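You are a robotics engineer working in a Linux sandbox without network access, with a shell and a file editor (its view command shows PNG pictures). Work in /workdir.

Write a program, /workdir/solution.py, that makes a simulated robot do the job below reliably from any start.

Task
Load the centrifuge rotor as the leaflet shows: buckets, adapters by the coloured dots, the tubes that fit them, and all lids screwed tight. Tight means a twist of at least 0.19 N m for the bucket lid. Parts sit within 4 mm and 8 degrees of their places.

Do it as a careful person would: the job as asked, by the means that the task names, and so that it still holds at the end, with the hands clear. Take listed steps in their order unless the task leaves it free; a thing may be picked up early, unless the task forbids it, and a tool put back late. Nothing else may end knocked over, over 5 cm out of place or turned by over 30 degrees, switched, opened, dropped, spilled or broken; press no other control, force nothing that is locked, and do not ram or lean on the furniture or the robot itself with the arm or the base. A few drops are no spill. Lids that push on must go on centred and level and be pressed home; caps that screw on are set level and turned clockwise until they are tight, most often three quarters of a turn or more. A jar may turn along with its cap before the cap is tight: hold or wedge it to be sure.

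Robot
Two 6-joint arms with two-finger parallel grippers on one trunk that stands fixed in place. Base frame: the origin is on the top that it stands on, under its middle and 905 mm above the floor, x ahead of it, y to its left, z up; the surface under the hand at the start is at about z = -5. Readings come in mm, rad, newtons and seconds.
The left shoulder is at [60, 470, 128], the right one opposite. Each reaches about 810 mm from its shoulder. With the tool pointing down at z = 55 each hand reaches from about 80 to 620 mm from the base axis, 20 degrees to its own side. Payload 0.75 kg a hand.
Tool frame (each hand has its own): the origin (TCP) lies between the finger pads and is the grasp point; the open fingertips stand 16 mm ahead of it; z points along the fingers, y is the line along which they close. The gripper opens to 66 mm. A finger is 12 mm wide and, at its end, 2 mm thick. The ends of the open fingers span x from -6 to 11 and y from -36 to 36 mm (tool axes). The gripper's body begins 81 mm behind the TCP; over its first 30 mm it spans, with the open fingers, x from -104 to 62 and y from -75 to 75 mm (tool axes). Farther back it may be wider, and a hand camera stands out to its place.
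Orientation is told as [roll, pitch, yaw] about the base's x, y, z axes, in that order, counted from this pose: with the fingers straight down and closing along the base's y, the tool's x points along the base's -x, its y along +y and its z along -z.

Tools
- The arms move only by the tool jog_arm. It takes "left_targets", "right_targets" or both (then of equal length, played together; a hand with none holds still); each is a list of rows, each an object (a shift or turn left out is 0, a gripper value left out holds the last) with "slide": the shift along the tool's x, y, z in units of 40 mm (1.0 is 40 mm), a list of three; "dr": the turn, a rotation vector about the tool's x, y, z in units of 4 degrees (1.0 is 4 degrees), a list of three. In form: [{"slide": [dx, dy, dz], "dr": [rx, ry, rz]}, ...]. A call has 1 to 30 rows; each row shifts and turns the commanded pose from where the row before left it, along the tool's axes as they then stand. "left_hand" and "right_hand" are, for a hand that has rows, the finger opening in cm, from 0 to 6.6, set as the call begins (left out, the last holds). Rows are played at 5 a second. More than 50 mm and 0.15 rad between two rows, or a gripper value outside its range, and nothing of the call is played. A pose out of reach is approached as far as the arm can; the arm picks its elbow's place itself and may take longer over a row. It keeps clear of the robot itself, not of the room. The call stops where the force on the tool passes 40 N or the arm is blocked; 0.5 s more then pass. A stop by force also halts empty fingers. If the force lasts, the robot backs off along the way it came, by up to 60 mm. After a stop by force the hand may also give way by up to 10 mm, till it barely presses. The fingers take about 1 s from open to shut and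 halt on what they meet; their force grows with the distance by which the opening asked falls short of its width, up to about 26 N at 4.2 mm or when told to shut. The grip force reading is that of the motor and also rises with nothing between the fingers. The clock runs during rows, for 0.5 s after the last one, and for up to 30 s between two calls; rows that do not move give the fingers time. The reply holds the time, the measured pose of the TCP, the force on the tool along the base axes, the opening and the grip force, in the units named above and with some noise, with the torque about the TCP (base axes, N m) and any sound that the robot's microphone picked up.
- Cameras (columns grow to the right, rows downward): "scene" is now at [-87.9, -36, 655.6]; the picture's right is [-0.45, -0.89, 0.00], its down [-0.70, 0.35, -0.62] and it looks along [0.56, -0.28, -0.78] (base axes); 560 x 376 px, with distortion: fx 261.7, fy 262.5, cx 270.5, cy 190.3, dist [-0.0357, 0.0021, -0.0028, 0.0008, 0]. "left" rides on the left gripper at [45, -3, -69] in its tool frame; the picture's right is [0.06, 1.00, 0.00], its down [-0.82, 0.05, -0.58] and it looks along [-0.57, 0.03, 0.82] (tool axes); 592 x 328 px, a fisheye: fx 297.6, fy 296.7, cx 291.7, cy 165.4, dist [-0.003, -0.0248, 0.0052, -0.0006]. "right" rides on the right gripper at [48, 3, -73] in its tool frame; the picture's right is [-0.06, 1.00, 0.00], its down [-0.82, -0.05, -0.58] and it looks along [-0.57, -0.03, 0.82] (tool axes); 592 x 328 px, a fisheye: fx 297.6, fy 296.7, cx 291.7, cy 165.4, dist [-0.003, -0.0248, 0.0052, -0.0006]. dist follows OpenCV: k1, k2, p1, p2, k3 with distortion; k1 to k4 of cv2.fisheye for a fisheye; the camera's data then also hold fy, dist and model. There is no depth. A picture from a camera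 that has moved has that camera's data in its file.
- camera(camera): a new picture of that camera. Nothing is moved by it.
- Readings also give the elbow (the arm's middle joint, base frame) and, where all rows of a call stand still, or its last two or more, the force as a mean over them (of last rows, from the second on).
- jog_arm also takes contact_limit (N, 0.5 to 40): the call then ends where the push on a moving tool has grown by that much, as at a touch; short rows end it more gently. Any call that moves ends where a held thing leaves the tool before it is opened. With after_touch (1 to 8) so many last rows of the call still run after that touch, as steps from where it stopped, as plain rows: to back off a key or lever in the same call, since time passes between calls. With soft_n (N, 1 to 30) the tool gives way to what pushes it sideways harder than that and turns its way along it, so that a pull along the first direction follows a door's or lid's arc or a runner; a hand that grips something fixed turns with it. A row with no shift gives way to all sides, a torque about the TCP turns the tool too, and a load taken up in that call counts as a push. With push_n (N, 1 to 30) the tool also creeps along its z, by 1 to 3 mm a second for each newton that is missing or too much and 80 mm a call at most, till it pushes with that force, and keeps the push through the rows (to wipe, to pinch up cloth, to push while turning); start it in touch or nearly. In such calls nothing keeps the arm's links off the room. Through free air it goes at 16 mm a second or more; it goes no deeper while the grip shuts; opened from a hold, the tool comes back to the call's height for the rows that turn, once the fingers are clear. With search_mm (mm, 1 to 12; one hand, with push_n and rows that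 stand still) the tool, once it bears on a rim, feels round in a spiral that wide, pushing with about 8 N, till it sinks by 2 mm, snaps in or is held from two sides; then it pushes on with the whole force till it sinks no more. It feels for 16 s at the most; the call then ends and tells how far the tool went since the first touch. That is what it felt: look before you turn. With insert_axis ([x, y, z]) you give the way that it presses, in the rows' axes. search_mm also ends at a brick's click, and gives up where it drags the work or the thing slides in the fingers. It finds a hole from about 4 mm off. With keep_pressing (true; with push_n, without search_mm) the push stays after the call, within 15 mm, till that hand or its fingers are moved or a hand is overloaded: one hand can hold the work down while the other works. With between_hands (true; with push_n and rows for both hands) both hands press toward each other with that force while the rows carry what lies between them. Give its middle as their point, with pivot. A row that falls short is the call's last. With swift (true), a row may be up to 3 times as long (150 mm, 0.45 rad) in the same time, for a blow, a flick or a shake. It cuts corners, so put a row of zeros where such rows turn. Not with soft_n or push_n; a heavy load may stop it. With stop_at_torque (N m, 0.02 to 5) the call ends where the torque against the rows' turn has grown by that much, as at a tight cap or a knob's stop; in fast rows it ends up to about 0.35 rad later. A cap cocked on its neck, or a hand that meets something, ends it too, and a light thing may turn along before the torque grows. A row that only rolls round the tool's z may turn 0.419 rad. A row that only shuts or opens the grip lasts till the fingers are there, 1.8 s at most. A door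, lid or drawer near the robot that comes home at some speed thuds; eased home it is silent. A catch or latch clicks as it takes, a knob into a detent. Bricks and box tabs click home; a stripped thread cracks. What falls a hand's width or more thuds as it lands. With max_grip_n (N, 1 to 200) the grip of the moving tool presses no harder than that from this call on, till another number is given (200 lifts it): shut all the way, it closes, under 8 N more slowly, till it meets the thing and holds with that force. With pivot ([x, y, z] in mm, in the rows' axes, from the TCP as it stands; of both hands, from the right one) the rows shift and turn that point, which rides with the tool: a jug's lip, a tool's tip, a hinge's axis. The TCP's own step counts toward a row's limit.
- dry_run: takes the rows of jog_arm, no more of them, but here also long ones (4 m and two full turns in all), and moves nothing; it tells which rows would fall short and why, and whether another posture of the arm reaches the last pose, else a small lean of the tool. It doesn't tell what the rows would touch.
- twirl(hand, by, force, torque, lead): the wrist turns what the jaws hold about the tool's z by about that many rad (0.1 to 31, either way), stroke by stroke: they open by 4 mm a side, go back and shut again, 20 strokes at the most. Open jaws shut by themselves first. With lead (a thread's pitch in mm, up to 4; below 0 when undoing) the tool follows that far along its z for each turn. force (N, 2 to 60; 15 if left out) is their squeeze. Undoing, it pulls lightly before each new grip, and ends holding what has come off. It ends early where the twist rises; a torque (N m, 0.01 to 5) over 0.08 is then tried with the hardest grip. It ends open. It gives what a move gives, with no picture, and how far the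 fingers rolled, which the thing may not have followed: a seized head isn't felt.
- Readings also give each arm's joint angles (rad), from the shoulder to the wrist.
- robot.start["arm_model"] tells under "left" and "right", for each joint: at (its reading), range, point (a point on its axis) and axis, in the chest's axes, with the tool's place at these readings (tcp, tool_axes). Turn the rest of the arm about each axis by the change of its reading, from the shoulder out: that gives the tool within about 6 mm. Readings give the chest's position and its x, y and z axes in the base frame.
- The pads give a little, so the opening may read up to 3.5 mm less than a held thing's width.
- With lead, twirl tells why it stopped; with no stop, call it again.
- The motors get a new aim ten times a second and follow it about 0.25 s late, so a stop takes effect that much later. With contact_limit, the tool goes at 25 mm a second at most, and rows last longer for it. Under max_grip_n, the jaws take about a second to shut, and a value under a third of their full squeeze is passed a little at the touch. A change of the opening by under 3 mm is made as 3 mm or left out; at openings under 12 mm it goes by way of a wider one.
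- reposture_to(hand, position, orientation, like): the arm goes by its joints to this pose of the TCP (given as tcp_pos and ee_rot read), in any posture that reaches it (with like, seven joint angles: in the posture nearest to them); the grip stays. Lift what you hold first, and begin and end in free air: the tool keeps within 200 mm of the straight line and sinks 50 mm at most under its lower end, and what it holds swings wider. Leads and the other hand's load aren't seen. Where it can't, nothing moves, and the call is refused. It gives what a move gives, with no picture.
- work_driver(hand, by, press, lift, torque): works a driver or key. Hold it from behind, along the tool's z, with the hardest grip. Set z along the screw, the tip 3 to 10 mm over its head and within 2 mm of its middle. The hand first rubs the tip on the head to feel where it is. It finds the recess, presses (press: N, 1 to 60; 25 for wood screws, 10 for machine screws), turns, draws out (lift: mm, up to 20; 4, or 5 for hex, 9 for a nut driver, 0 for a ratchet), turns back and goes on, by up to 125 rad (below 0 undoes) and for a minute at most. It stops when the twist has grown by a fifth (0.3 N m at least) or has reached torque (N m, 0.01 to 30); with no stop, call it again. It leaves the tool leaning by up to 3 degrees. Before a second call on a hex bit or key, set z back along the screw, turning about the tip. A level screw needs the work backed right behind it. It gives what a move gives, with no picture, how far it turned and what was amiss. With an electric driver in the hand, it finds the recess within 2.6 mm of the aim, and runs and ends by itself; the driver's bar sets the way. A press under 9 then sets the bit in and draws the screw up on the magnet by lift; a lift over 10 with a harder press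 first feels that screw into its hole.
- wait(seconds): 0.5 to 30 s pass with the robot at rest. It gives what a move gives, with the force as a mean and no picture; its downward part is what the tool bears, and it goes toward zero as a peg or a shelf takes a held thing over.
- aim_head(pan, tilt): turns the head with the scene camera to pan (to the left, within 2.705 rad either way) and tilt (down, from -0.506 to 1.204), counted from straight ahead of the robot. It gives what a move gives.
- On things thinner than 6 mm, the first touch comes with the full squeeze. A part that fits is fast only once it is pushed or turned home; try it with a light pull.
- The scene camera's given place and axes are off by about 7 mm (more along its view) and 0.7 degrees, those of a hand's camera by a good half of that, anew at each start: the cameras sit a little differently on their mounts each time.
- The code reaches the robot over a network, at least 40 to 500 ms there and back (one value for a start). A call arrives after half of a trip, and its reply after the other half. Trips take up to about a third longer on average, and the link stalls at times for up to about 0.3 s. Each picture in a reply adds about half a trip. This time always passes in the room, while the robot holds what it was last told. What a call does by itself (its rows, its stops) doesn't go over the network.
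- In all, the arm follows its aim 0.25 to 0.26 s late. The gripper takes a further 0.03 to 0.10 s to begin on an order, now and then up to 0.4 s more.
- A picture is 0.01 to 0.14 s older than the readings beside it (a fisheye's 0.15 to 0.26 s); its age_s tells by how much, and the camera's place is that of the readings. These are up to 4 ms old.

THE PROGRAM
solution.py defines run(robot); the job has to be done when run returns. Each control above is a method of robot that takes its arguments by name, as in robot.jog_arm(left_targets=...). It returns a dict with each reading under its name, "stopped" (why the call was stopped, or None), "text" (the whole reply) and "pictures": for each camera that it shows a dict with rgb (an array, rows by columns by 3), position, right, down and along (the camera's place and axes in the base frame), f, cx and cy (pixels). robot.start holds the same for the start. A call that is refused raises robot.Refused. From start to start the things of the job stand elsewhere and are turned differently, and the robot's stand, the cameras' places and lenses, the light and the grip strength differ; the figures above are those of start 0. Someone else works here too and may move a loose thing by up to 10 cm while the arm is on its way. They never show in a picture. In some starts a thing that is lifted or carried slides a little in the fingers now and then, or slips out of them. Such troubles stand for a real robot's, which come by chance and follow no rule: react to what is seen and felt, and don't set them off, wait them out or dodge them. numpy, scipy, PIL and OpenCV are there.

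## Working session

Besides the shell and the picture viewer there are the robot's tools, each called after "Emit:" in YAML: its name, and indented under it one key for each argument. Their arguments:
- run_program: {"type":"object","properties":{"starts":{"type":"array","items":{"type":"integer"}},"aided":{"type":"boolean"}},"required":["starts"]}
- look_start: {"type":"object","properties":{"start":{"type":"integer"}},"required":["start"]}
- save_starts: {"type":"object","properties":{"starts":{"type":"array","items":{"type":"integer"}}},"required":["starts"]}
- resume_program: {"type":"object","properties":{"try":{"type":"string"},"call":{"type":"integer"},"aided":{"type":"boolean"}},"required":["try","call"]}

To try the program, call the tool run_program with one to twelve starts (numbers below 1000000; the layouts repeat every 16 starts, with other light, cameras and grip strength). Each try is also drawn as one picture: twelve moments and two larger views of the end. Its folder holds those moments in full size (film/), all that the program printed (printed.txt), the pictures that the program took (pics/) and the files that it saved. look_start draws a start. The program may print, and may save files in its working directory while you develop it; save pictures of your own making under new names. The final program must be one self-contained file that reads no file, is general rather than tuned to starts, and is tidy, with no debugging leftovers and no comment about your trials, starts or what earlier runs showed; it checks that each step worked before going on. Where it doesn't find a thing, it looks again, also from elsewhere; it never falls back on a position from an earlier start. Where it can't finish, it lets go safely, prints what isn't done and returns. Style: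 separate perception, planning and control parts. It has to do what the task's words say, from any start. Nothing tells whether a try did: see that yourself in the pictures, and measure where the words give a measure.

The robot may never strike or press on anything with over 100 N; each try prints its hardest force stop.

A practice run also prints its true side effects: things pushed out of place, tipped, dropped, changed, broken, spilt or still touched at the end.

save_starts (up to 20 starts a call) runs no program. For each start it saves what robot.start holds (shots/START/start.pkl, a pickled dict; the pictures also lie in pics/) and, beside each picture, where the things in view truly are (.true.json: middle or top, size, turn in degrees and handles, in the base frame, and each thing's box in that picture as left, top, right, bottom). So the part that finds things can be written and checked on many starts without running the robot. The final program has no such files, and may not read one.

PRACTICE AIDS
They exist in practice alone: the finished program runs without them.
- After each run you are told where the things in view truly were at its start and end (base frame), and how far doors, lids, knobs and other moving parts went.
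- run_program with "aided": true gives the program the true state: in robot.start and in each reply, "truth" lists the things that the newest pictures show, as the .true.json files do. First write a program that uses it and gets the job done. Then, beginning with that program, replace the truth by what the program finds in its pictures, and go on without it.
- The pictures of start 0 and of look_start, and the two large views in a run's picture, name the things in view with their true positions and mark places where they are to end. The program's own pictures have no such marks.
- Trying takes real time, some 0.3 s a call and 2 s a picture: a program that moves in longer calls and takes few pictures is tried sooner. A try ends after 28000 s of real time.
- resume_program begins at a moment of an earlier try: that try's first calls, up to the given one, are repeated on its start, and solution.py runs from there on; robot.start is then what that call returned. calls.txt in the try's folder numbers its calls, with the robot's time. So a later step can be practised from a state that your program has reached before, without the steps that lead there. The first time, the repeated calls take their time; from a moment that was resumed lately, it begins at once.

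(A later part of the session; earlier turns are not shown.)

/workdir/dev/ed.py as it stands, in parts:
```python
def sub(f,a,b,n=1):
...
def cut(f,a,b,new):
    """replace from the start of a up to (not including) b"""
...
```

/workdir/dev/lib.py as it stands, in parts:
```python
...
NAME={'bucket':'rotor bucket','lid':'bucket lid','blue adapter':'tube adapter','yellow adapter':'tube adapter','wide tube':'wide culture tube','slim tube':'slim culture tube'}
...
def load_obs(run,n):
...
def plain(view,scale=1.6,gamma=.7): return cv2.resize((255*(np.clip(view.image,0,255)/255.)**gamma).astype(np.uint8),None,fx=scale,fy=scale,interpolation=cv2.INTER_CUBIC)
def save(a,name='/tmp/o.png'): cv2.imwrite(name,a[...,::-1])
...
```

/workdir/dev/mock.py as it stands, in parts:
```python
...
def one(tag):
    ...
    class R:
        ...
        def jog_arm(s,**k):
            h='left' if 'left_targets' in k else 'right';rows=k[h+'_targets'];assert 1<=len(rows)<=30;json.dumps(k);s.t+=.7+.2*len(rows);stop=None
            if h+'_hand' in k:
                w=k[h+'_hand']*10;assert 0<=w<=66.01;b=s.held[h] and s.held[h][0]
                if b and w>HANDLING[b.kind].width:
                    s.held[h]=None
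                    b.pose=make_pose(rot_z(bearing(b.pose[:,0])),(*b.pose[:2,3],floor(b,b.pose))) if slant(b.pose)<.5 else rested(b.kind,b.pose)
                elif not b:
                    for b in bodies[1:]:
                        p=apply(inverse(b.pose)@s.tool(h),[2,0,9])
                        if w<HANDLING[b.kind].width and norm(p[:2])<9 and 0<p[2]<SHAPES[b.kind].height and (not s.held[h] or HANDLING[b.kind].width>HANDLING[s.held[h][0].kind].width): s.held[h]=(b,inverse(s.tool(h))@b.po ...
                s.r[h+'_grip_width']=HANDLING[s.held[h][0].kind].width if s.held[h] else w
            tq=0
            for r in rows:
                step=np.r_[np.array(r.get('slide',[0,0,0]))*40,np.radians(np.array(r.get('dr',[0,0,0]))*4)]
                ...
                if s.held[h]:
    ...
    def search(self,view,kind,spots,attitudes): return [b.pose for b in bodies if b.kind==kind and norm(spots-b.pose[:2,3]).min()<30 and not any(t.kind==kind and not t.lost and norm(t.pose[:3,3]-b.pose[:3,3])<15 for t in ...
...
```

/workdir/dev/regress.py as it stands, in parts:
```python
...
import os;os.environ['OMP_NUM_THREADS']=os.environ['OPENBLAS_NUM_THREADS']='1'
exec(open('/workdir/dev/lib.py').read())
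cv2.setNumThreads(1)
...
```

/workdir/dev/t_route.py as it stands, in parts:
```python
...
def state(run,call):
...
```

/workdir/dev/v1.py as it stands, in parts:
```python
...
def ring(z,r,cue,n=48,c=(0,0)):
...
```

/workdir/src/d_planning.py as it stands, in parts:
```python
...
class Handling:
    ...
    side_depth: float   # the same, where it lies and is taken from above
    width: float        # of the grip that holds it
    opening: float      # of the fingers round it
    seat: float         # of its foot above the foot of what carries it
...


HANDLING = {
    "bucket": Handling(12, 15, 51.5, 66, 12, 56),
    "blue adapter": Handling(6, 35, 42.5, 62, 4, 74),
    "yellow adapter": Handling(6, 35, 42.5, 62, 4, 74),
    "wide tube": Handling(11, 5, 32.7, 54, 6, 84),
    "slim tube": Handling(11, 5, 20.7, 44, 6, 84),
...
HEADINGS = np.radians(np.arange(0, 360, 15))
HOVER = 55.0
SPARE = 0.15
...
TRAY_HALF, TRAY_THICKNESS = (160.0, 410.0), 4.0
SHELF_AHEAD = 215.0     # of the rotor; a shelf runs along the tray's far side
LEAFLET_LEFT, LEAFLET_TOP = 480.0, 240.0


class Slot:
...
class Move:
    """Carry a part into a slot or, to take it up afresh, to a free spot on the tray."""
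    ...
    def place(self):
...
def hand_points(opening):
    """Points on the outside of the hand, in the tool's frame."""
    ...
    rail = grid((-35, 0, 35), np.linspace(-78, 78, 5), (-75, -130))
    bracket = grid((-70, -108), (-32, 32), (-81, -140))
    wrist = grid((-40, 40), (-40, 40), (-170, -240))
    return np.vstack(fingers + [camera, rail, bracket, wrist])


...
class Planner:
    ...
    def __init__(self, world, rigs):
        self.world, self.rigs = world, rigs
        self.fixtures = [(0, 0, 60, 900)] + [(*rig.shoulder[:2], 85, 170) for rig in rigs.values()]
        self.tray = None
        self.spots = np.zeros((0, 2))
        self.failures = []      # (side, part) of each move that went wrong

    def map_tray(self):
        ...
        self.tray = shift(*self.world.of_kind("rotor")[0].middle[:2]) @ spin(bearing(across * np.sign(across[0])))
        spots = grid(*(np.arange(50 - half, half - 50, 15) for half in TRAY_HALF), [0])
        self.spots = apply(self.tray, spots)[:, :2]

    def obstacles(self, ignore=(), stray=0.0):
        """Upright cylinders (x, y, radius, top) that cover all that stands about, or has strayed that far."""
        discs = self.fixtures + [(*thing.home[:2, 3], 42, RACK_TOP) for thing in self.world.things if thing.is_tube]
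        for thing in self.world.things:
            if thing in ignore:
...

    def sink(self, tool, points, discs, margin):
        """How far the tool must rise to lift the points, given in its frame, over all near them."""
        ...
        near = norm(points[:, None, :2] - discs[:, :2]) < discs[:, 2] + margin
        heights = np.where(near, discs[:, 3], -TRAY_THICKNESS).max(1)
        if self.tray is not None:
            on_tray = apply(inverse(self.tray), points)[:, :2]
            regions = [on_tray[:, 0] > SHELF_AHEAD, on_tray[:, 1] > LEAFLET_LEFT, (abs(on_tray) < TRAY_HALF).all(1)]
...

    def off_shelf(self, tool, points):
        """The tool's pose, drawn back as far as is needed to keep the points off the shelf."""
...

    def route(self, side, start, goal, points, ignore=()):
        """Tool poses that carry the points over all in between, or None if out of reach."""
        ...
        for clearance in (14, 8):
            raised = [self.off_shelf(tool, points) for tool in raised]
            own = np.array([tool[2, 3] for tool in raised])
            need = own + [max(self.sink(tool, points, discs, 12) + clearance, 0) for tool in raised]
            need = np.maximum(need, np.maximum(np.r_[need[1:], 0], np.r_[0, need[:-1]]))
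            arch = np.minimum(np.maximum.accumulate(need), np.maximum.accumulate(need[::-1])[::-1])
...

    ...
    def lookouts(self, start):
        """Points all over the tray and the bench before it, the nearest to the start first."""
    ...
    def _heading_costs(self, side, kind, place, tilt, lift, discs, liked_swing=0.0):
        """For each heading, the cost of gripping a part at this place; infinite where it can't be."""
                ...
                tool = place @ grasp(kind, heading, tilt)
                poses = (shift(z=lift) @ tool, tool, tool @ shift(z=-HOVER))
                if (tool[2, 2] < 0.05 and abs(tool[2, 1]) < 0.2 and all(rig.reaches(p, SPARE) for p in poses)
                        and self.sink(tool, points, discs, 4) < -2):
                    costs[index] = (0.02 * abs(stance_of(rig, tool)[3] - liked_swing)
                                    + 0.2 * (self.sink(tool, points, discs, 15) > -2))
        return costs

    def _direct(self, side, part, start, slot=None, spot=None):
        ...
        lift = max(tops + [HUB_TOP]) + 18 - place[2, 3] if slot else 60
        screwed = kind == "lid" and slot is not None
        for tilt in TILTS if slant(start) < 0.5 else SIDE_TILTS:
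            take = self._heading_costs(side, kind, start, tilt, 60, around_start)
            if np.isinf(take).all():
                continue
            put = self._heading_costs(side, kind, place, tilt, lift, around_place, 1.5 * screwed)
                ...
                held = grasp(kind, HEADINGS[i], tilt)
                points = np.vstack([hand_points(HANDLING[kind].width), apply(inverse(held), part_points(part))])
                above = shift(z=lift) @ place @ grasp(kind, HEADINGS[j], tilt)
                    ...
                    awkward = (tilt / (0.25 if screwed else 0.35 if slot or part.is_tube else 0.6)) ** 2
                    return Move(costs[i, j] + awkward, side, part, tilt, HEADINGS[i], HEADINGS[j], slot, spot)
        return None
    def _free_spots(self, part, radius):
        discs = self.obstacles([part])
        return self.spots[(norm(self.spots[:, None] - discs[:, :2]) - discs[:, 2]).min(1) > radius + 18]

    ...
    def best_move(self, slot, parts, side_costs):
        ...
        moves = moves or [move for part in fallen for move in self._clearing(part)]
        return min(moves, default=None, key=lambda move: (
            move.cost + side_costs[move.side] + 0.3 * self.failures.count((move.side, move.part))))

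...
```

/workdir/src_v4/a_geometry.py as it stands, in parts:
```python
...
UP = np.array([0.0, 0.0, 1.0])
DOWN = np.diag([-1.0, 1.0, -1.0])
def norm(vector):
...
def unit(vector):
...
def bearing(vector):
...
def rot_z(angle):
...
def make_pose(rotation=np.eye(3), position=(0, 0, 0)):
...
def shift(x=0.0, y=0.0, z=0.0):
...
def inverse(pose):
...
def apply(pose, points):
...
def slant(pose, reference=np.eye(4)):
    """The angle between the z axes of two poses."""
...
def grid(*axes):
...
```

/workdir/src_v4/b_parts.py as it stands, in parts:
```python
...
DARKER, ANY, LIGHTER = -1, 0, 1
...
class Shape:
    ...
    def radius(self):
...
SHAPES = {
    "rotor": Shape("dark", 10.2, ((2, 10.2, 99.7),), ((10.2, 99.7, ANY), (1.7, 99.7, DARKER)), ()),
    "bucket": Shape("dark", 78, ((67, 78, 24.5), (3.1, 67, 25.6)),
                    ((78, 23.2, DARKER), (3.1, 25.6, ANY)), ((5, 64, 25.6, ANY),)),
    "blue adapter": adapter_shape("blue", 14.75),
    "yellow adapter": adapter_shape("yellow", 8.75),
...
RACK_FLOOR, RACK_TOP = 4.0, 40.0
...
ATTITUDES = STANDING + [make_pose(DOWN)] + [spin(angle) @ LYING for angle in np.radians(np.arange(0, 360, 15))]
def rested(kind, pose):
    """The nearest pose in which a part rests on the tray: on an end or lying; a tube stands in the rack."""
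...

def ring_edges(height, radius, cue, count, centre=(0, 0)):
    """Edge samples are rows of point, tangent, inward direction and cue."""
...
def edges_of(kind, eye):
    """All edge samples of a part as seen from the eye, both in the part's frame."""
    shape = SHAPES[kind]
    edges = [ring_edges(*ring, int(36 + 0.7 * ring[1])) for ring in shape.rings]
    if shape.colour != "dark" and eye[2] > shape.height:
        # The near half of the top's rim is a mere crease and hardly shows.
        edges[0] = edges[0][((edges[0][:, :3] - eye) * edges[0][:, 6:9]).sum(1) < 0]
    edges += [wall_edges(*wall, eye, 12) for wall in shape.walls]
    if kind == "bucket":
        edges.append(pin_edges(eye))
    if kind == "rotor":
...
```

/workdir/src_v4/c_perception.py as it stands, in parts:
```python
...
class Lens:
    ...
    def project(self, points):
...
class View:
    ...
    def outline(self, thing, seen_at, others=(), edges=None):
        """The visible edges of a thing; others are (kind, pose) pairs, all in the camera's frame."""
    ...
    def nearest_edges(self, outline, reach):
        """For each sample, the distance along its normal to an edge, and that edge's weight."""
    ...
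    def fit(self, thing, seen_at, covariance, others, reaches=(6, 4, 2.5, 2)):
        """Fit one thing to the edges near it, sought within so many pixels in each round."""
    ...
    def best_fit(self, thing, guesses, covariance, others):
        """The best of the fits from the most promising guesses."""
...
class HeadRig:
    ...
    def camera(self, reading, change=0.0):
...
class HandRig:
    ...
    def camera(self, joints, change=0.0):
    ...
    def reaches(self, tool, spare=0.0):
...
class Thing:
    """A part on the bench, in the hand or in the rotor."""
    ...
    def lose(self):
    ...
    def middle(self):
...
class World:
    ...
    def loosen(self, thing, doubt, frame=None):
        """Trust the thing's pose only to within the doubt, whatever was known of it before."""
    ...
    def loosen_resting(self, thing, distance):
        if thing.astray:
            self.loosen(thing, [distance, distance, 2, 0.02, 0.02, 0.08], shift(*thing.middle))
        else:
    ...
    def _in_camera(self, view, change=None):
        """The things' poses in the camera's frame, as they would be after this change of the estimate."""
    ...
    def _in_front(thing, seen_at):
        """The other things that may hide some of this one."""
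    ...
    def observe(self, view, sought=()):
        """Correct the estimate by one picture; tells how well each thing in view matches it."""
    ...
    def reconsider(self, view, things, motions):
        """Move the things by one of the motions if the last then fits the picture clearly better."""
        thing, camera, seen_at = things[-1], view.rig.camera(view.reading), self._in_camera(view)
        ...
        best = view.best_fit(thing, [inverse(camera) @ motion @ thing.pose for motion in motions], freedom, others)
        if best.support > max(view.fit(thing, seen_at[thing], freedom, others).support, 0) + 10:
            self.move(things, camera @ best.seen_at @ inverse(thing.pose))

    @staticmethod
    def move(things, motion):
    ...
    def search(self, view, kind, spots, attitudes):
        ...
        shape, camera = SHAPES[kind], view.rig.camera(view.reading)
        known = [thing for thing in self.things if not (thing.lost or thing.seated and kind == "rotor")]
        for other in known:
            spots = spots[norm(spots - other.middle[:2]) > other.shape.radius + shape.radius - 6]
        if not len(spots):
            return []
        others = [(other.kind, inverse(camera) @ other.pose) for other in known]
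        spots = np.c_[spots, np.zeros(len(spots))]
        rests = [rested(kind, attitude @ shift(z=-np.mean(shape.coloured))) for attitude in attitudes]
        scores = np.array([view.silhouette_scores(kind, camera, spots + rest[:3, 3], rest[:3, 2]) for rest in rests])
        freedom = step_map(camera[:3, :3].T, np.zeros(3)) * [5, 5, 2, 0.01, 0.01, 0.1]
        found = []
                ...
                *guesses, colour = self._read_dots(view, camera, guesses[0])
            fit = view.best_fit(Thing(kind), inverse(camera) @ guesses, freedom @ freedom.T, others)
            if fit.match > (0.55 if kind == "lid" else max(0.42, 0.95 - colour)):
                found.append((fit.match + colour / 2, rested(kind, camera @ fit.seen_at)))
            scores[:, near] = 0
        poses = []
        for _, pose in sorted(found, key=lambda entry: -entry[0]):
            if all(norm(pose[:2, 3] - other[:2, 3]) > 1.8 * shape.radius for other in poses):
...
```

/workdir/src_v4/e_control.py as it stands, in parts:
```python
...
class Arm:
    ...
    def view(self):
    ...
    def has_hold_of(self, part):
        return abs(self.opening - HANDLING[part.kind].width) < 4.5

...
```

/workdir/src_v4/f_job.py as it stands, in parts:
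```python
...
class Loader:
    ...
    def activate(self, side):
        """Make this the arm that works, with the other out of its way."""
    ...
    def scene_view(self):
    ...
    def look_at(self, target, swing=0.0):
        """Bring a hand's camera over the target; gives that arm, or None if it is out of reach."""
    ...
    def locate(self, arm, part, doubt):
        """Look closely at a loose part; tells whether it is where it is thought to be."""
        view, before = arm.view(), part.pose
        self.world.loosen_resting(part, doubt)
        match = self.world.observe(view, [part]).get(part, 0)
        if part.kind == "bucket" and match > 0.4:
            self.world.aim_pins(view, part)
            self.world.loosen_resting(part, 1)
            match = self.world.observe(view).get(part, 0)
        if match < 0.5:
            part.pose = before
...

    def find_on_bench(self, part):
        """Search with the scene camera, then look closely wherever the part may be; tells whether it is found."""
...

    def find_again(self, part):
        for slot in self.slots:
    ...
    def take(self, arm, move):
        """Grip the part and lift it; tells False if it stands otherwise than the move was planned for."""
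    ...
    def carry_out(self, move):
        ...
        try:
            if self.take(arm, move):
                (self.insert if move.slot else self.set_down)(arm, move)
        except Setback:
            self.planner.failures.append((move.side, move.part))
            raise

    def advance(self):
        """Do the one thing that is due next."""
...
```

```bash
cd /workdir && cat > /tmp/t4.py <<'E'
__name__='x';exec(open('/workdir/dev/t_route.py').read())
C=[]
for r in ('018_start8','018_start6','018_start7','018_start14','018_start10'):
    tr=open(f'/workdir/runs/{r}/trace.txt').read().split('\n')
    for i,l in enumerate(tr):
        if '> advance' in l and 'obs' in tr[i+1]:
            c=int(l.split()[0]);n=int(tr[i+1].split()[2]);L=state(r,c)
            if L.active:
                tool=L.active.tool;e=apply(inverse(tool),[-100,-20,650])-[-60,0,-120];C.append((abs(unit(e)[1])-norm(e)/2000,r,c,n,tool,unit(e)))
C.sort(key=lambda x:-x[0]);D=sorted(C,key=lambda x:x[5][0]+x[5][2]*.5);ims=[]
for _,r,c,n,tool,e in C[:8:2]+D[:4:2]:
    w,v,_,T=load_obs(r,n);s=2.6;a=np.pad(plain(v,s,.5),((500,500),(500,500),(0,0)));cam=inverse(v.rig.camera(v.reading))
    for p in v.lens.project(apply(cam@tool,hand_points(66))): cv2.circle(a,tuple(int(x*s+500) for x in p),2,(255,0,0),-1)
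    for p in v.lens.project(apply(cam@tool,grid([-108,-130,-150],[0],[-80,-110,-140,-170]))): cv2.circle(a,tuple(int(x*s+500) for x in p),2,(0,255,0),-1)
    x,y=(v.lens.project(apply(cam@tool,[-30,0,-110]))*s+500).astype(int);ims.append(a[y-240:y+240,x-250:x+250]);print(r,n,e)
save(np.vstack([np.hstack(ims[:3]),np.hstack(ims[3:])]))
E
python3 /tmp/t4.py
```

```text
018_start14 224 [-0.08  0.8  -0.6 ]
018_start6 29 [-0.46 -0.83 -0.31]
018_start7 184 [-0.08 -0.81 -0.58]
018_start7 120 [ 0.12  0.85 -0.51]
018_start8 200 [-0.75 -0.15 -0.65]
018_start8 138 [-0.64  0.51 -0.58]
```

View /tmp/o.png

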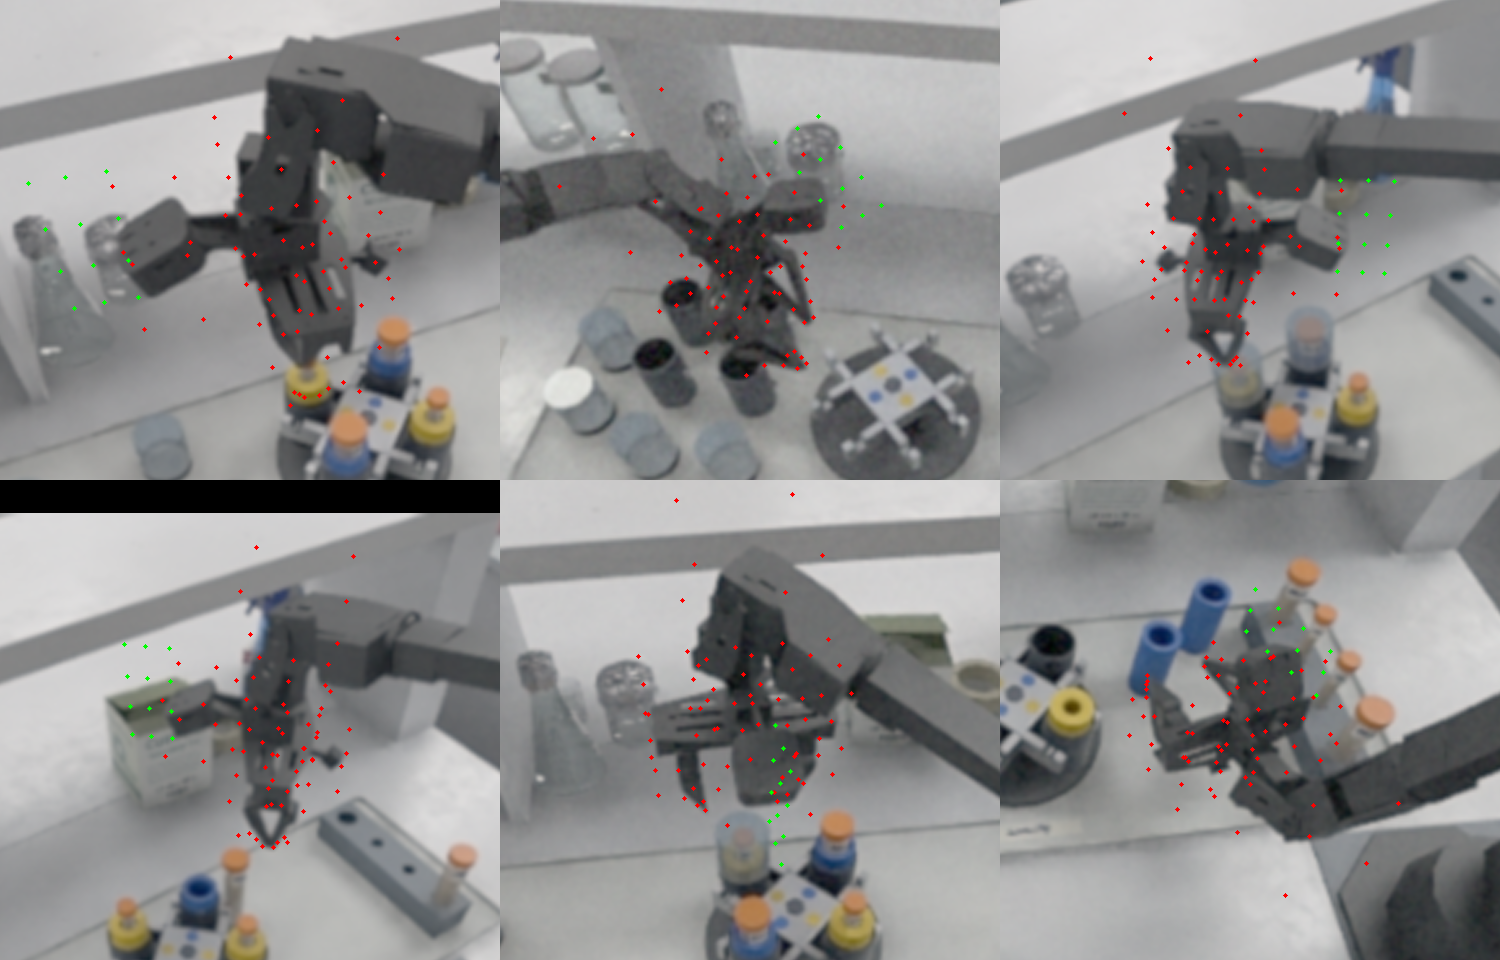

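```bash
cd /workdir && cat > /tmp/t5.py <<'E'
exec(open('/workdir/dev/lib.py').read())
import dataclasses,collections
R=collections.defaultdict(list);S0=dict(SHAPES)
for r in ('018_start8','018_start6','018_start0','018_start3'):
    tr=open(f'/workdir/runs/{r}/trace.txt').read().split('\n')
    for l in tr:
        if ' obs ' in l and any(k in l for k in('bu*','bl*','ye*')):
            n=int(l.split()[2]);w,v,sought,T=load_obs(r,n);t=sought[0]
            if t.seated: continue
            SHAPES.update(S0);m=w.observe(v,sought)
            if m.get(t,0)<.4: continue
            s=w._in_camera(v);row=[]
            for h in (0,1,2,3):
                sh=S0[t.kind];rings=list(sh.rings);rings[-1]=(h,)+rings[-1][1:];SHAPES[t.kind]=dataclasses.replace(sh,rings=tuple(rings))
                f=v.fit(t,s[t],np.diag(np.repeat([2,.02 if t.held or slant(t.pose)>.5 else .002],3)**2),w._in_front(t,s));o=v.outline(t,f.seen_at,w._in_front(t,s));d,wt=v.nearest_edges(o,2);row.append(np.mean(wt*np.exp(-d**2)))
            R[t.kind[-6:],'lying' if slant(t.pose)>.5 else 'held' if t.held else 'stand'].append(row)
for k,v in R.items(): print(k,len(v),np.mean(v,0).round(3).tolist())
E
python3 /tmp/t5.py; cat dev/regress.py dev/regsum.py
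```

```text
('bucket', 'stand') 57 [0.643, 0.65, 0.652, 0.654]
('bucket', 'held') 55 [0.657, 0.667, 0.679, 0.689]
('dapter', 'stand') 30 [0.932, 0.939, 0.941, 0.94]
('dapter', 'held') 28 [0.918, 0.923, 0.926, 0.925]
('dapter', 'lying') 26 [0.624, 0.655, 0.648, 0.617]
('bucket', 'lying') 2 [0.437, 0.486, 0.444, 0.438]
"""regress.py TAG RUN... : replays observe() on the stored pictures -> /tmp/reg_TAG.pkl"""
import os;os.environ['OMP_NUM_THREADS']=os.environ['OPENBLAS_NUM_THREADS']='1'
exec(open('/workdir/dev/lib.py').read())
cv2.setNumThreads(1)
def one(run):
    out=[]
    for f in sorted(glob.glob(f'/workdir/runs/{run}/obs/*.pkl')):
        n=int(f[-7:-4]);w,v,s,T=load_obs(run,n);m=w.observe(v,s)
        o=w._outlines(v,w._in_camera(v,np.zeros(len(w.covariance))),m)
        for t in o:
            c=[x for x in T or [] if x['name']==NAME.get(t.kind)]
            x=min(c,key=lambda x:norm(t.middle-x['centre'])) if c else None
            out.append(dict(run=run,n=n,i=w.things.index(t),kind=t.kind,hand=v.lens.fisheye,sought=t in s,held=t.held,seated=t.seated,match=m[t],count=len(o[t].cues),err=t.middle-x['centre'] if x else np.full(3,np.nan),tilt=np.degrees(slant(t.pose))-(x['tilt'] if x else 0)))
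    return out
if __name__=='__main__':
    from multiprocessing import Pool
    with Pool(2) as p: R=sum(p.map(one,sys.argv[2:],1),[])
    pickle.dump(R,open(f'/tmp/reg_{sys.argv[1]}.pkl','wb'))
import pickle,sys,numpy as np
np.set_printoptions(precision=2,suppress=True)
for tag in sys.argv[1:]:
    R=pickle.load(open(f'/tmp/reg_{tag}.pkl','rb'));print('==',tag)
    bias={r:np.nanmedian([x['err'] for x in R if x['run']==r and x['seated'] and x['sought']],0) for r in {x['run'] for x in R}}
    for k in('bucket','adapter','tube','lid'):
        s=''
        for st in('loose','held','seated'):
            X=[x for x in R if x['sought'] and x['kind'].endswith(k) and st==('held' if x['held'] else 'seated' if x['seated'] else 'loose')]
            m=np.array([x['match'] for x in X]);e=np.array([np.linalg.norm((x['err']-bias[x['run']])[:2]) for x in X]);t=np.abs([x['tilt'] for x in X])
            s+=' | %s m %s e %s t %.1f'%(st,np.percentile(m,[0,3,50]),np.nanpercentile(e,[50,97]),np.percentile(t,97))
        print(k[:4],s)
```

```bash
cd /workdir && python3 - <<'E'
exec(open('dev/ed.py').read())
# ---- parts
sub('b','''    shape = SHAPES[kind]
    edges = [ring_edges(*ring, int(36 + 0.7 * ring[1])) for ring in shape.rings]
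''','''    shape = SHAPES[kind]
    top, *lower = shape.rings
    if eye[2] < shape.height:
        # From the side, the top's outer rim shows, and so does the end of the foot's chamfer.
        top = shape.height, shape.radius, top[2]
        lower = [(height * (height > 5), radius, cue if height < eye[2] else ANY) for height, radius, cue in lower]
    edges = [ring_edges(*ring, int(36 + 0.7 * ring[1])) for ring in [top] + lower]
''')
sub('b','''def ring_edges(''','''def reversed_pose(kind, pose):
    """The pose of the part turned end for end, so that its coloured stretch stays in place."""
    return pose @ shift(z=sum(SHAPES[kind].coloured)) @ make_pose(DOWN)


def ring_edges(''')
# ---- perception
sub('c','''            self.loosen(thing, [distance, distance, 2, 0.02, 0.02, 0.08], shift(*thing.middle))''','''            self.loosen(thing, [distance, distance, 3, 0.04, 0.04, 0.08], shift(*thing.middle))''')
sub('c','''        known = [thing for thing in self.things if not (thing.lost or thing.seated and kind == "rotor")]
        for other in known:
            spots = spots[norm(spots - other.middle[:2]) > other.shape.radius + shape.radius - 6]
        if not len(spots):
''','''        known = [thing for thing in self.things if not (thing.lost or thing.seated and kind == "rotor")]

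        def vacant(points):
            for other in known:
                points = points[norm(points[:, :2] - other.middle[:2]) > other.shape.radius + shape.radius - 10]
            return points

        spots = vacant(spots)
        if not len(spots):
''')
sub('c','''            fit = view.best_fit(Thing(kind), inverse(camera) @ guesses, freedom @ freedom.T, others)
            if fit.match > (0.55 if kind == "lid" else max(0.42, 0.95 - colour)):
                found.append((fit.match + colour / 2, rested(kind, camera @ fit.seen_at)))
''','''            fit = view.best_fit(Thing(kind), inverse(camera) @ guesses, freedom @ freedom.T, others)
            pose = rested(kind, camera @ fit.seen_at)
            if (fit.count > 40 and fit.match > (0.55 if kind == "lid" else max(0.42, 0.95 - colour))
                    and len(vacant(apply(pose, [UP * shape.height / 2])))):
                found.append((fit.match + colour / 2, pose))
''')
# ---- planning
sub('d','''    width: float        # of the grip that holds it
''','')
for a in('51.5','42.5','32.7','20.7','55.5'): sub('d',' %s,'%a,'',0)
sub('d','hand_points(HANDLING[kind].width)','hand_points(2 * part.shape.radius)')
sub('d','SHELF_AHEAD = 215.0 ','SHELF_AHEAD = 202.0 ')
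sub('d','LEAFLET_LEFT, LEAFLET_TOP = 480.0, 240.0\n','LEAFLET_LEFT, LEAFLET_TOP = 480.0, 240.0\nTRUNK_RADIUS = 70.0\n')
sub('d','''    bracket = grid((-70, -108), (-32, 32), (-81, -140))
''','''    bracket = np.vstack([grid((-70, -104), (-32, 0, 32), (-81, -140)), grid([-118], (-25, 25), [-125])])
''')
sub('d','''        self.fixtures = [(0, 0, 60, 900)] + [(*rig.shoulder[:2], 85, 170) for rig in rigs.values()]
        self.tray = None
        self.spots = np.zeros((0, 2))
        self.failures = []      # (side, part) of each move that went wrong
''','''        self.tray = None
        self.failures = []      # the moves that went wrong
''')
sub('d','''        spots = grid(*(np.arange(50 - half, half - 50, 15) for half in TRAY_HALF), [0])
        self.spots = apply(self.tray, spots)[:, :2]
''','''
    def bench_spots(self, centre, radius, step):
        """Spots about the centre where a part may have come to rest: on the tray or on the bench beside it."""
        spots = apply(self.tray, grid(np.arange(-340, SHELF_AHEAD, step), np.arange(-520, LEAFLET_LEFT, step), [0]))
        for rig in self.rigs.values():
            spots = spots[abs(spots - rig.shoulder)[:, :2].max(1) > 110]
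        return spots[norm(spots[:, :2] - centre[:2]) < radius, :2]
''')
sub('d','''        discs = self.fixtures + [(*thing.home[:2, 3], 42, RACK_TOP) for thing in self.world.things if thing.is_tube]
''','''        discs = [(*rig.shoulder[:2], 85, 170) for rig in self.rigs.values()]
        discs += [(*thing.home[:2, 3], 42, RACK_TOP) for thing in self.world.things if thing.is_tube]
''')
sub('d','''        heights = np.where(near, discs[:, 3], -TRAY_THICKNESS).max(1)
''','''        heights = np.where(near, discs[:, 3], -TRAY_THICKNESS).max(1)
        heights[norm(points[:, :2]) < TRUNK_RADIUS] = np.inf
''')
cut('d','    def off_shelf','    def route','''    def steered(self, tool, points):
        """The tool's pose, shifted as far as is needed to keep the points off the trunk and the shelf."""
        placed = apply(tool, points)[:, :2]
        away = rot_z(bearing(placed.mean(0)))
        along, aside = (placed @ away[:2, :2]).T
        depth = (TRUNK_RADIUS + 1) ** 2 - aside ** 2
        tool = shift(*away[:, 0] * np.max(np.sqrt(depth[depth > 0]) - along[depth > 0], initial=0)) @ tool
        if self.tray is None:
            return tool
        excess = max(apply(inverse(self.tray) @ tool, points)[:, 0].max() - SHELF_AHEAD + 1, 0)
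        return shift(*-excess * self.tray[:3, 0]) @ tool

''')
sub('d','self.off_shelf','self.steered',0)
sub('d','''            need = np.maximum(need, np.maximum(''','''            if np.isinf(need).any():
                return None
            need = np.maximum(need, np.maximum(''')
sub('d','''                poses = (shift(z=lift) @ tool, tool, tool @ shift(z=-HOVER))
                if (tool[2, 2] < 0.05 and abs(tool[2, 1]) < 0.2 and all(rig.reaches(p, SPARE) for p in poses)
                        and self.sink(tool, points, discs, 4) < -2):
''','''                approach = [tool @ shift(z=-back) for back in (0, HOVER, HOVER / 2)]
                if (tool[2, 2] < 0.05 and abs(tool[2, 1]) < 0.2
                        and all(rig.reaches(pose, SPARE) for pose in [shift(z=lift) @ tool] + approach[:2])
                        and all(self.sink(pose, points, discs, 4) < -2 for pose in approach)):
''')
sub('d','''            take = self._heading_costs(side, kind, start, tilt, 60, around_start)
            if np.isinf(take).all():
''','''            take = self._heading_costs(side, kind, start, tilt, 60, around_start)
            if np.isinf(take).all() or failed.count(tilt) > 1:
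''')
sub('d','''        screwed = kind == "lid" and slot is not None
''','''        screwed = kind == "lid" and slot is not None
        failed = [move.tilt for move in self.failures if move.side == side and move.part is part]
''')
sub('d','''                    return Move(costs[i, j] + awkward, side, part, tilt, HEADINGS[i], HEADINGS[j], slot, spot)''','''                    cost = costs[i, j] + awkward + 0.3 * len(failed)
                    return Move(cost, side, part, tilt, HEADINGS[i], HEADINGS[j], slot, spot)''')
sub('d','''        return min(moves, default=None, key=lambda move: (
            move.cost + side_costs[move.side] + 0.3 * self.failures.count((move.side, move.part))))''','''        return min(moves, default=None, key=lambda move: move.cost + side_costs[move.side])''')
sub('d','''        discs = self.obstacles([part])
        return self.spots[(norm(self.spots[:, None] - discs[:, :2]) - discs[:, 2]).min(1) > radius + 18]''','''        """Spots on the tray with room for a thing of this radius."""
        discs, halves = self.obstacles([part]), np.subtract(TRAY_HALF, radius + 25)
        spots = apply(self.tray, grid(*(np.arange(-half, half, 15) for half in halves), [0]))[:, :2]
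        return spots[(norm(spots[:, None] - discs[:, :2]) - discs[:, 2]).min(1) > radius + 18]''')
# ---- control
sub('e','''        return abs(self.opening - HANDLING[part.kind].width) < 4.5''','''        return any(-4.5 < self.opening - 2 * radius < 4 for _, _, radius in part.shape.barrels[:2])''')
# ---- job
sub('f','''        view, before = arm.view(), part.pose
        self.world.loosen_resting(part, doubt)
        match = self.world.observe(view, [part]).get(part, 0)
''','''        view, before = arm.view(), part.pose
        self.world.loosen_resting(part, doubt)
        match = self.world.observe(view, [part]).get(part, 0)
        flip = reversed_pose(part.kind, part.pose) @ inverse(part.pose)
        if part.astray and not part.lost and self.world.reconsider(view, [part], [flip]):
            self.world.loosen_resting(part, 2)
            match = self.world.observe(view, [part]).get(part, 0)
''')
sub('c','''        if best.support > max(view.fit(thing, seen_at[thing], freedom, others).support, 0) + 10:
            self.move(things, camera @ best.seen_at @ inverse(thing.pose))
''','''        better = best.support > max(view.fit(thing, seen_at[thing], freedom, others).support, 0) + 10
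        if better:
            self.move(things, camera @ best.seen_at @ inverse(thing.pose))
        return better
''')
sub('c','''clearly better."""''','''clearly better; tells if so."""''')
cut('f','    def find_on_bench','    def find_again','''    def confirm(self, part):
        """Look at a part from beyond each of its ends; tells whether it is truly there."""
        looks = 0
        for end in (1, -1):
            arm = self.look_at(part.middle + end * 75 * part.pose[:3, 2] * (1 - UP), 0.5 * end)
            if arm and not self.locate(arm, part, 4):
                return False
            looks += bool(arm)
        if not looks:
            part.lose()
        return not part.lost

    def find_on_bench(self, part):
        """Search with the scene camera, then look closely wherever the part may be; tells whether it is found."""
        self.activate(None)
        last, part.sunk = np.r_[part.middle[:2], 40], Thing(part.kind).sunk
        sightings = self.world.search(self.scene_view(), part.kind, self.planner.bench_spots(last, 450, 5), ATTITUDES)
        targets = [np.r_[apply(pose, UP * np.mean(part.shape.coloured))[:2], 40] for pose in sightings[:3]]
        for target in targets + [last] + self.planner.lookouts(last):
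            arm = self.look_at(target)
            poses = arm and self.world.search(arm.view(), part.kind, self.planner.bench_spots(target, 170, 4), ATTITUDES)
            for pose in poses[:2] if poses else ():
                part.pose, part.misses = pose, 0
                if self.confirm(part):
                    return True
        return False

''')
sub('f','''        try:
            if self.take(arm, move):
                (self.insert if move.slot else self.set_down)(arm, move)
        except Setback:
            self.planner.failures.append((move.side, move.part))
            raise
''','''        self.planner.failures.append(move)
        if self.take(arm, move):
            (self.insert if move.slot else self.set_down)(arm, move)
            self.planner.failures.pop()
''')
sub('/workdir/dev/mock.py','HANDLING[b.kind].width','2*SHAPES[b.kind].radius',0)
sub('/workdir/dev/mock.py','HANDLING[s.held[h][0].kind].width','2*SHAPES[s.held[h][0].kind].radius',0)
E
cat > dev/t_search.py <<'E'
"""replays recorded searches: t_search.py RUN[:from:to] ..."""
import os;os.environ['OMP_NUM_THREADS']=os.environ['OPENBLAS_NUM_THREADS']='1'
_n=__name__;__name__='x';exec(open('/workdir/dev/t_route.py').read());__name__=_n
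import re;cv2.setNumThreads(1)
def one(a):
    r,*lim=a.split(':');lo,hi=map(int,lim) if lim else(60,9999);r=r if '_' in r else '018_start'+r;out=[]
    for l in open(f'/workdir/runs/{r}/trace.txt'):
        m=re.match(r'\s*(\d+)\s+obs (\d+) search ([a-z ]+) \[([^\]]*)\]',l)
        if m and lo<=int(m[1])<=hi:
            L=state(r,int(m[1]));w,v,_,T=load_obs(r,int(m[2]));k=m[3];c=np.array(m[4].split(),float);t0=time.time()
            P=w.search(v,k,L.planner.bench_spots(c,*((170,4) if v.lens.fisheye else(450,5))),ATTITUDES)
            U=[x for x in T if x['name']==NAME[k] and not any(NAME.get(t.kind)==NAME[k] and not t.lost and norm(t.middle-x['centre'])<20 for t in w.things)]
            s='%s%s %s'%('h' if v.lens.fisheye else 'S',m[2],k[:2])
            for x in U[:1]: s+=' (t%d d%.0f)'%(x['tilt'],norm(c-x['centre'][:2]))
            for p in P[:3]:
                ok=any(norm(apply(p,UP*SHAPES[k].height/2)-x['centre'])<25 for x in U);s+=' OK%.0f/%.0f'%(np.degrees(slant(p)),np.degrees(bearing(p[:,2]))*(abs(p[2,2])<.5)) if ok else ' x'
            out.append(s)
    return a+': '+'; '.join(out)
if __name__=='__main__':
    from multiprocessing import Pool
    with Pool(2) as p: print('\n'.join(p.map(one,sys.argv[1:],1)))
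E
time python3 dev/t_search.py 0 2 3 6:190:270 7 8 11:290:345 11:689:730 12:280:320 13:350:372 14:350:420 14:597:700 15
```

```text
0: S36 bu (t90 d41); h37 bu (t90 d41); h38 bu (t90 d84); h39 bu (t90 d77) OK90/11; h40 bu (t90 d153); h41 bu (t90 d149) OK90/9; h42 bu (t90 d174); S46 bu (t2 d13) OK0/0; h47 bu (t2 d11) OK0/0; S75 bu (t90 d12) OK90/-170; h76 bu (t90 d428); h77 bu (t90 d12) OK90/-169; S100 bu (t0 d79) OK180/-0; h101 bu (t0 d11) OK0/0
2: S36 bu (t0 d4) OK180/0; h37 bu (t0 d8) OK0/0; S43 bu (t0 d44) OK0/0; h44 bu (t0 d5) OK0/0; S94 bl (t0 d6) OK0/-0; h95 bl (t0 d8) OK0/0; S144 sl (t88 d225) OK90/-166; h145 sl (t88 d44)
3: S36 bu (t0 d5) OK0/0; h37 bu (t0 d4) OK0/0; S56 bu (t0 d6) OK0/-0; h57 bu (t0 d5) OK0/0; S95 bl (t0 d4) OK0/-0; h96 bl (t0 d2) OK0/-0; S147 li (t0 d131) OK180/0; h148 li (t0 d5); S158 li (t0 d69) OK180/0; h159 li (t0 d6)
6:190:270: S85 bl (t90 d47) OK90/71; h86 bl (t90 d5) OK90/71; S95 bl (t96 d2) OK90/-18; h96 bl (t96 d4) OK90/160; S107 bl (t84 d4) OK90/-18; h108 bl (t84 d4); h110 bl (t84 d4) OK90/160; h112 bl (t84 d66) OK90/-22; h114 bl (t84 d83)
7: S38 bu (t0 d33) OK0/0; h39 bu (t0 d5) OK0/0; S117 wi (t0 d6) OK0/-0; h118 wi (t0 d5) OK0/0; S137 li (t90 d165) OK90/-97; h138 li (t90 d7) OK90/-99; S171 li (t90 d12) OK90/-43; h172 li (t90 d12) OK90/-43
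8: S73 bu (t0 d47) OK0/-0; h74 bu (t0 d4) OK0/-0; S117 bl (t84 d72) OK90/-63; h118 bl (t84 d6) OK90/117; S176 wi (t0 d2) OK0/-0 x; h177 wi (t0 d3) OK0/-0
11:290:345: S106 sl (t88 d64); h107 sl (t88 d161); h108 sl (t88 d64) OK90/73; h110 sl (t88 d132); h111 sl (t88 d141); h112 sl (t88 d78) OK90/78; S118 sl (t88 d6); h119 sl (t88 d162); h120 sl (t88 d6) OK90/77
11:689:730: S267 wi (t88 d71); h268 wi (t88 d71) OK90/49; S274 wi (t88 d8); h275 wi (t88 d8) OK90/45; S281 wi (t88 d1)
12:280:320: S109 wi (t88 d31) OK90/87; h110 wi (t88 d50) OK90/86; S115 wi (t88 d103) OK90/87; h116 wi (t88 d49); S121 wi (t88 d103) OK90/87; h122 wi (t88 d49) OK90/84
13:350:372: S128 li (t26 d6); h129 li (t26 d89); h131 li (t26 d128); h132 li (t26 d129); h133 li (t26 d196); h134 li (t26 d197)
14:350:420: S122 li (t90 d162) OK90/-88; h123 li (t90 d8) OK90/-88; S132 li (t180 d8) OK180/-0; h133 li (t180 d11) OK180/-0; S139 li (t180 d5) OK180/-0; h140 li (t180 d10) OK180/-0; S145 li (t180 d6) OK180/-0; h146 li (t180 d10) OK180/-0
14:597:700: S225 li (t180 d64) OK180/-0; h226 li (t180 d9) OK180/-0; S236 li (t180 d7) OK180/-0; h237 li (t180 d10) OK180/-0; S247 li (t166 d35); h248 li (t166 d35); h249 li (t166 d55) OK90/-166; h251 li (t166 d86) OK180/0; h253 li (t166 d195); h254 li (t166 d179) x; S259 li (t166 d277); h260 li (t166 d179) x
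15: S115 sl (t88 d65) OK90/-88; h116 sl (t88 d52) OK90/-105; S122 sl (t88 d3) OK90/-86; h123 sl (t88 d51) OK90/-103; S150 li (t180 d42) OK180/-0; h151 li (t180 d3) OK180/0; h152 li (t180 d42) OK180/-0; h153 li (t180 d105); h155 li (t180 d35) OK180/0 x; h156 li (t180 d193); h157 li (t180 d166); h158 li (t180 d173); h159 li (t180 d142) OK180/0; h160 li (t180 d245); h162 li (t180 d175) OK180/-0; h164 li (t180 d293); h166 li (t180 d239); h168 li (t180 d223); h169 li (t180 d385); h171 li (t180 d315); h172 li (t180 d418); h173 li (t180 d354); h175 li (t180 d525); h176 li (t180 d549); h177 li (t180 d543)
real	4m0.932s
user	6m30.825s
sys	0m22.102s
```

```bash
cd /workdir && wc src/*.py && cat mk.py && cat dev/mockall.sh && cat dev/ed.py
```

```text
  147   624  4908 src/a_geometry.py
  174   979  7522 src/b_parts.py
  583  3488 30397 src/c_perception.py
  421  2772 22682 src/d_planning.py
  193   824  7756 src/e_control.py
  536  2621 24957 src/f_job.py
 2054 11308 98222 total
"""mk.py final | dev [state.pkl] [extra.py]"""
import sys,glob,base64,zlib
src=''.join(open(f).read() for f in sorted(glob.glob('/workdir/src/[a-z]_*.py')))
if sys.argv[1]=='dev':
    st=[a for a in sys.argv[2:] if a.endswith('.pkl')]
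    src+='\n_STATE=%r\n'%(base64.b64encode(zlib.compress(open(st[0],'rb').read())) if st else None)+open('/workdir/dev/harness.py').read()+''.join(open(a).read() for a in sys.argv[2:] if a.endswith('.py'))
compile(src,'solution.py','exec');open('/workdir/solution.py','w').write(src);print(len(src.split('\n')),'lines')
#!/bin/bash
cd /workdir; export OMP_NUM_THREADS=1 OPENBLAS_NUM_THREADS=1
echo ${@:-0 1 2 3 4 5 6 7 8 10 11 12 13 14 15} | tr ' ' '\n' | xargs -P2 -I{} sh -c 'python3 dev/mock.py {} 2>&1 | grep -v "STOPPED torque" > /tmp/m{}.txt; (tail -6 /tmp/m{}.txt | grep -v -E "^calls|all four|left the tool|arm stopped"; grep "> take" /tmp/mock{}/trace.txt | sed -E "s/.*take (.)[a-z]+ (..)[a-z ]+ tilt (-?[0-9]+) cost [0-9.]+ slot (.|\[.*([01])\])$/\1:\2\3>\4/; s/\[.*([01])\]/T\1/" | tr "\n" " "; echo) > /tmp/mm{}.txt; cat /tmp/mm{}.txt'
def sub(f,a,b,n=1):
    f={'a':'a_geometry','b':'b_parts','c':'c_perception','d':'d_planning','e':'e_control','f':'f_job'}.get(f,f);f=f if '/' in f else f'/workdir/src/{f}.py'
    s=open(f).read();assert s.count(a)>=1,(f,a);assert n!=1 or s.count(a)==1,('many',f,a);open(f,'w').write(s.replace(a,b))
def cut(f,a,b,new):
    """replace from the start of a up to (not including) b"""
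    f={'a':'a_geometry','b':'b_parts','c':'c_perception','d':'d_planning','e':'e_control','f':'f_job'}.get(f,f);f=f if '/' in f else f'/workdir/src/{f}.py'
    s=open(f).read();i=s.index(a);j=s.index(b,i+1) if b else len(s);open(f,'w').write(s[:i]+new+s[j:])
```

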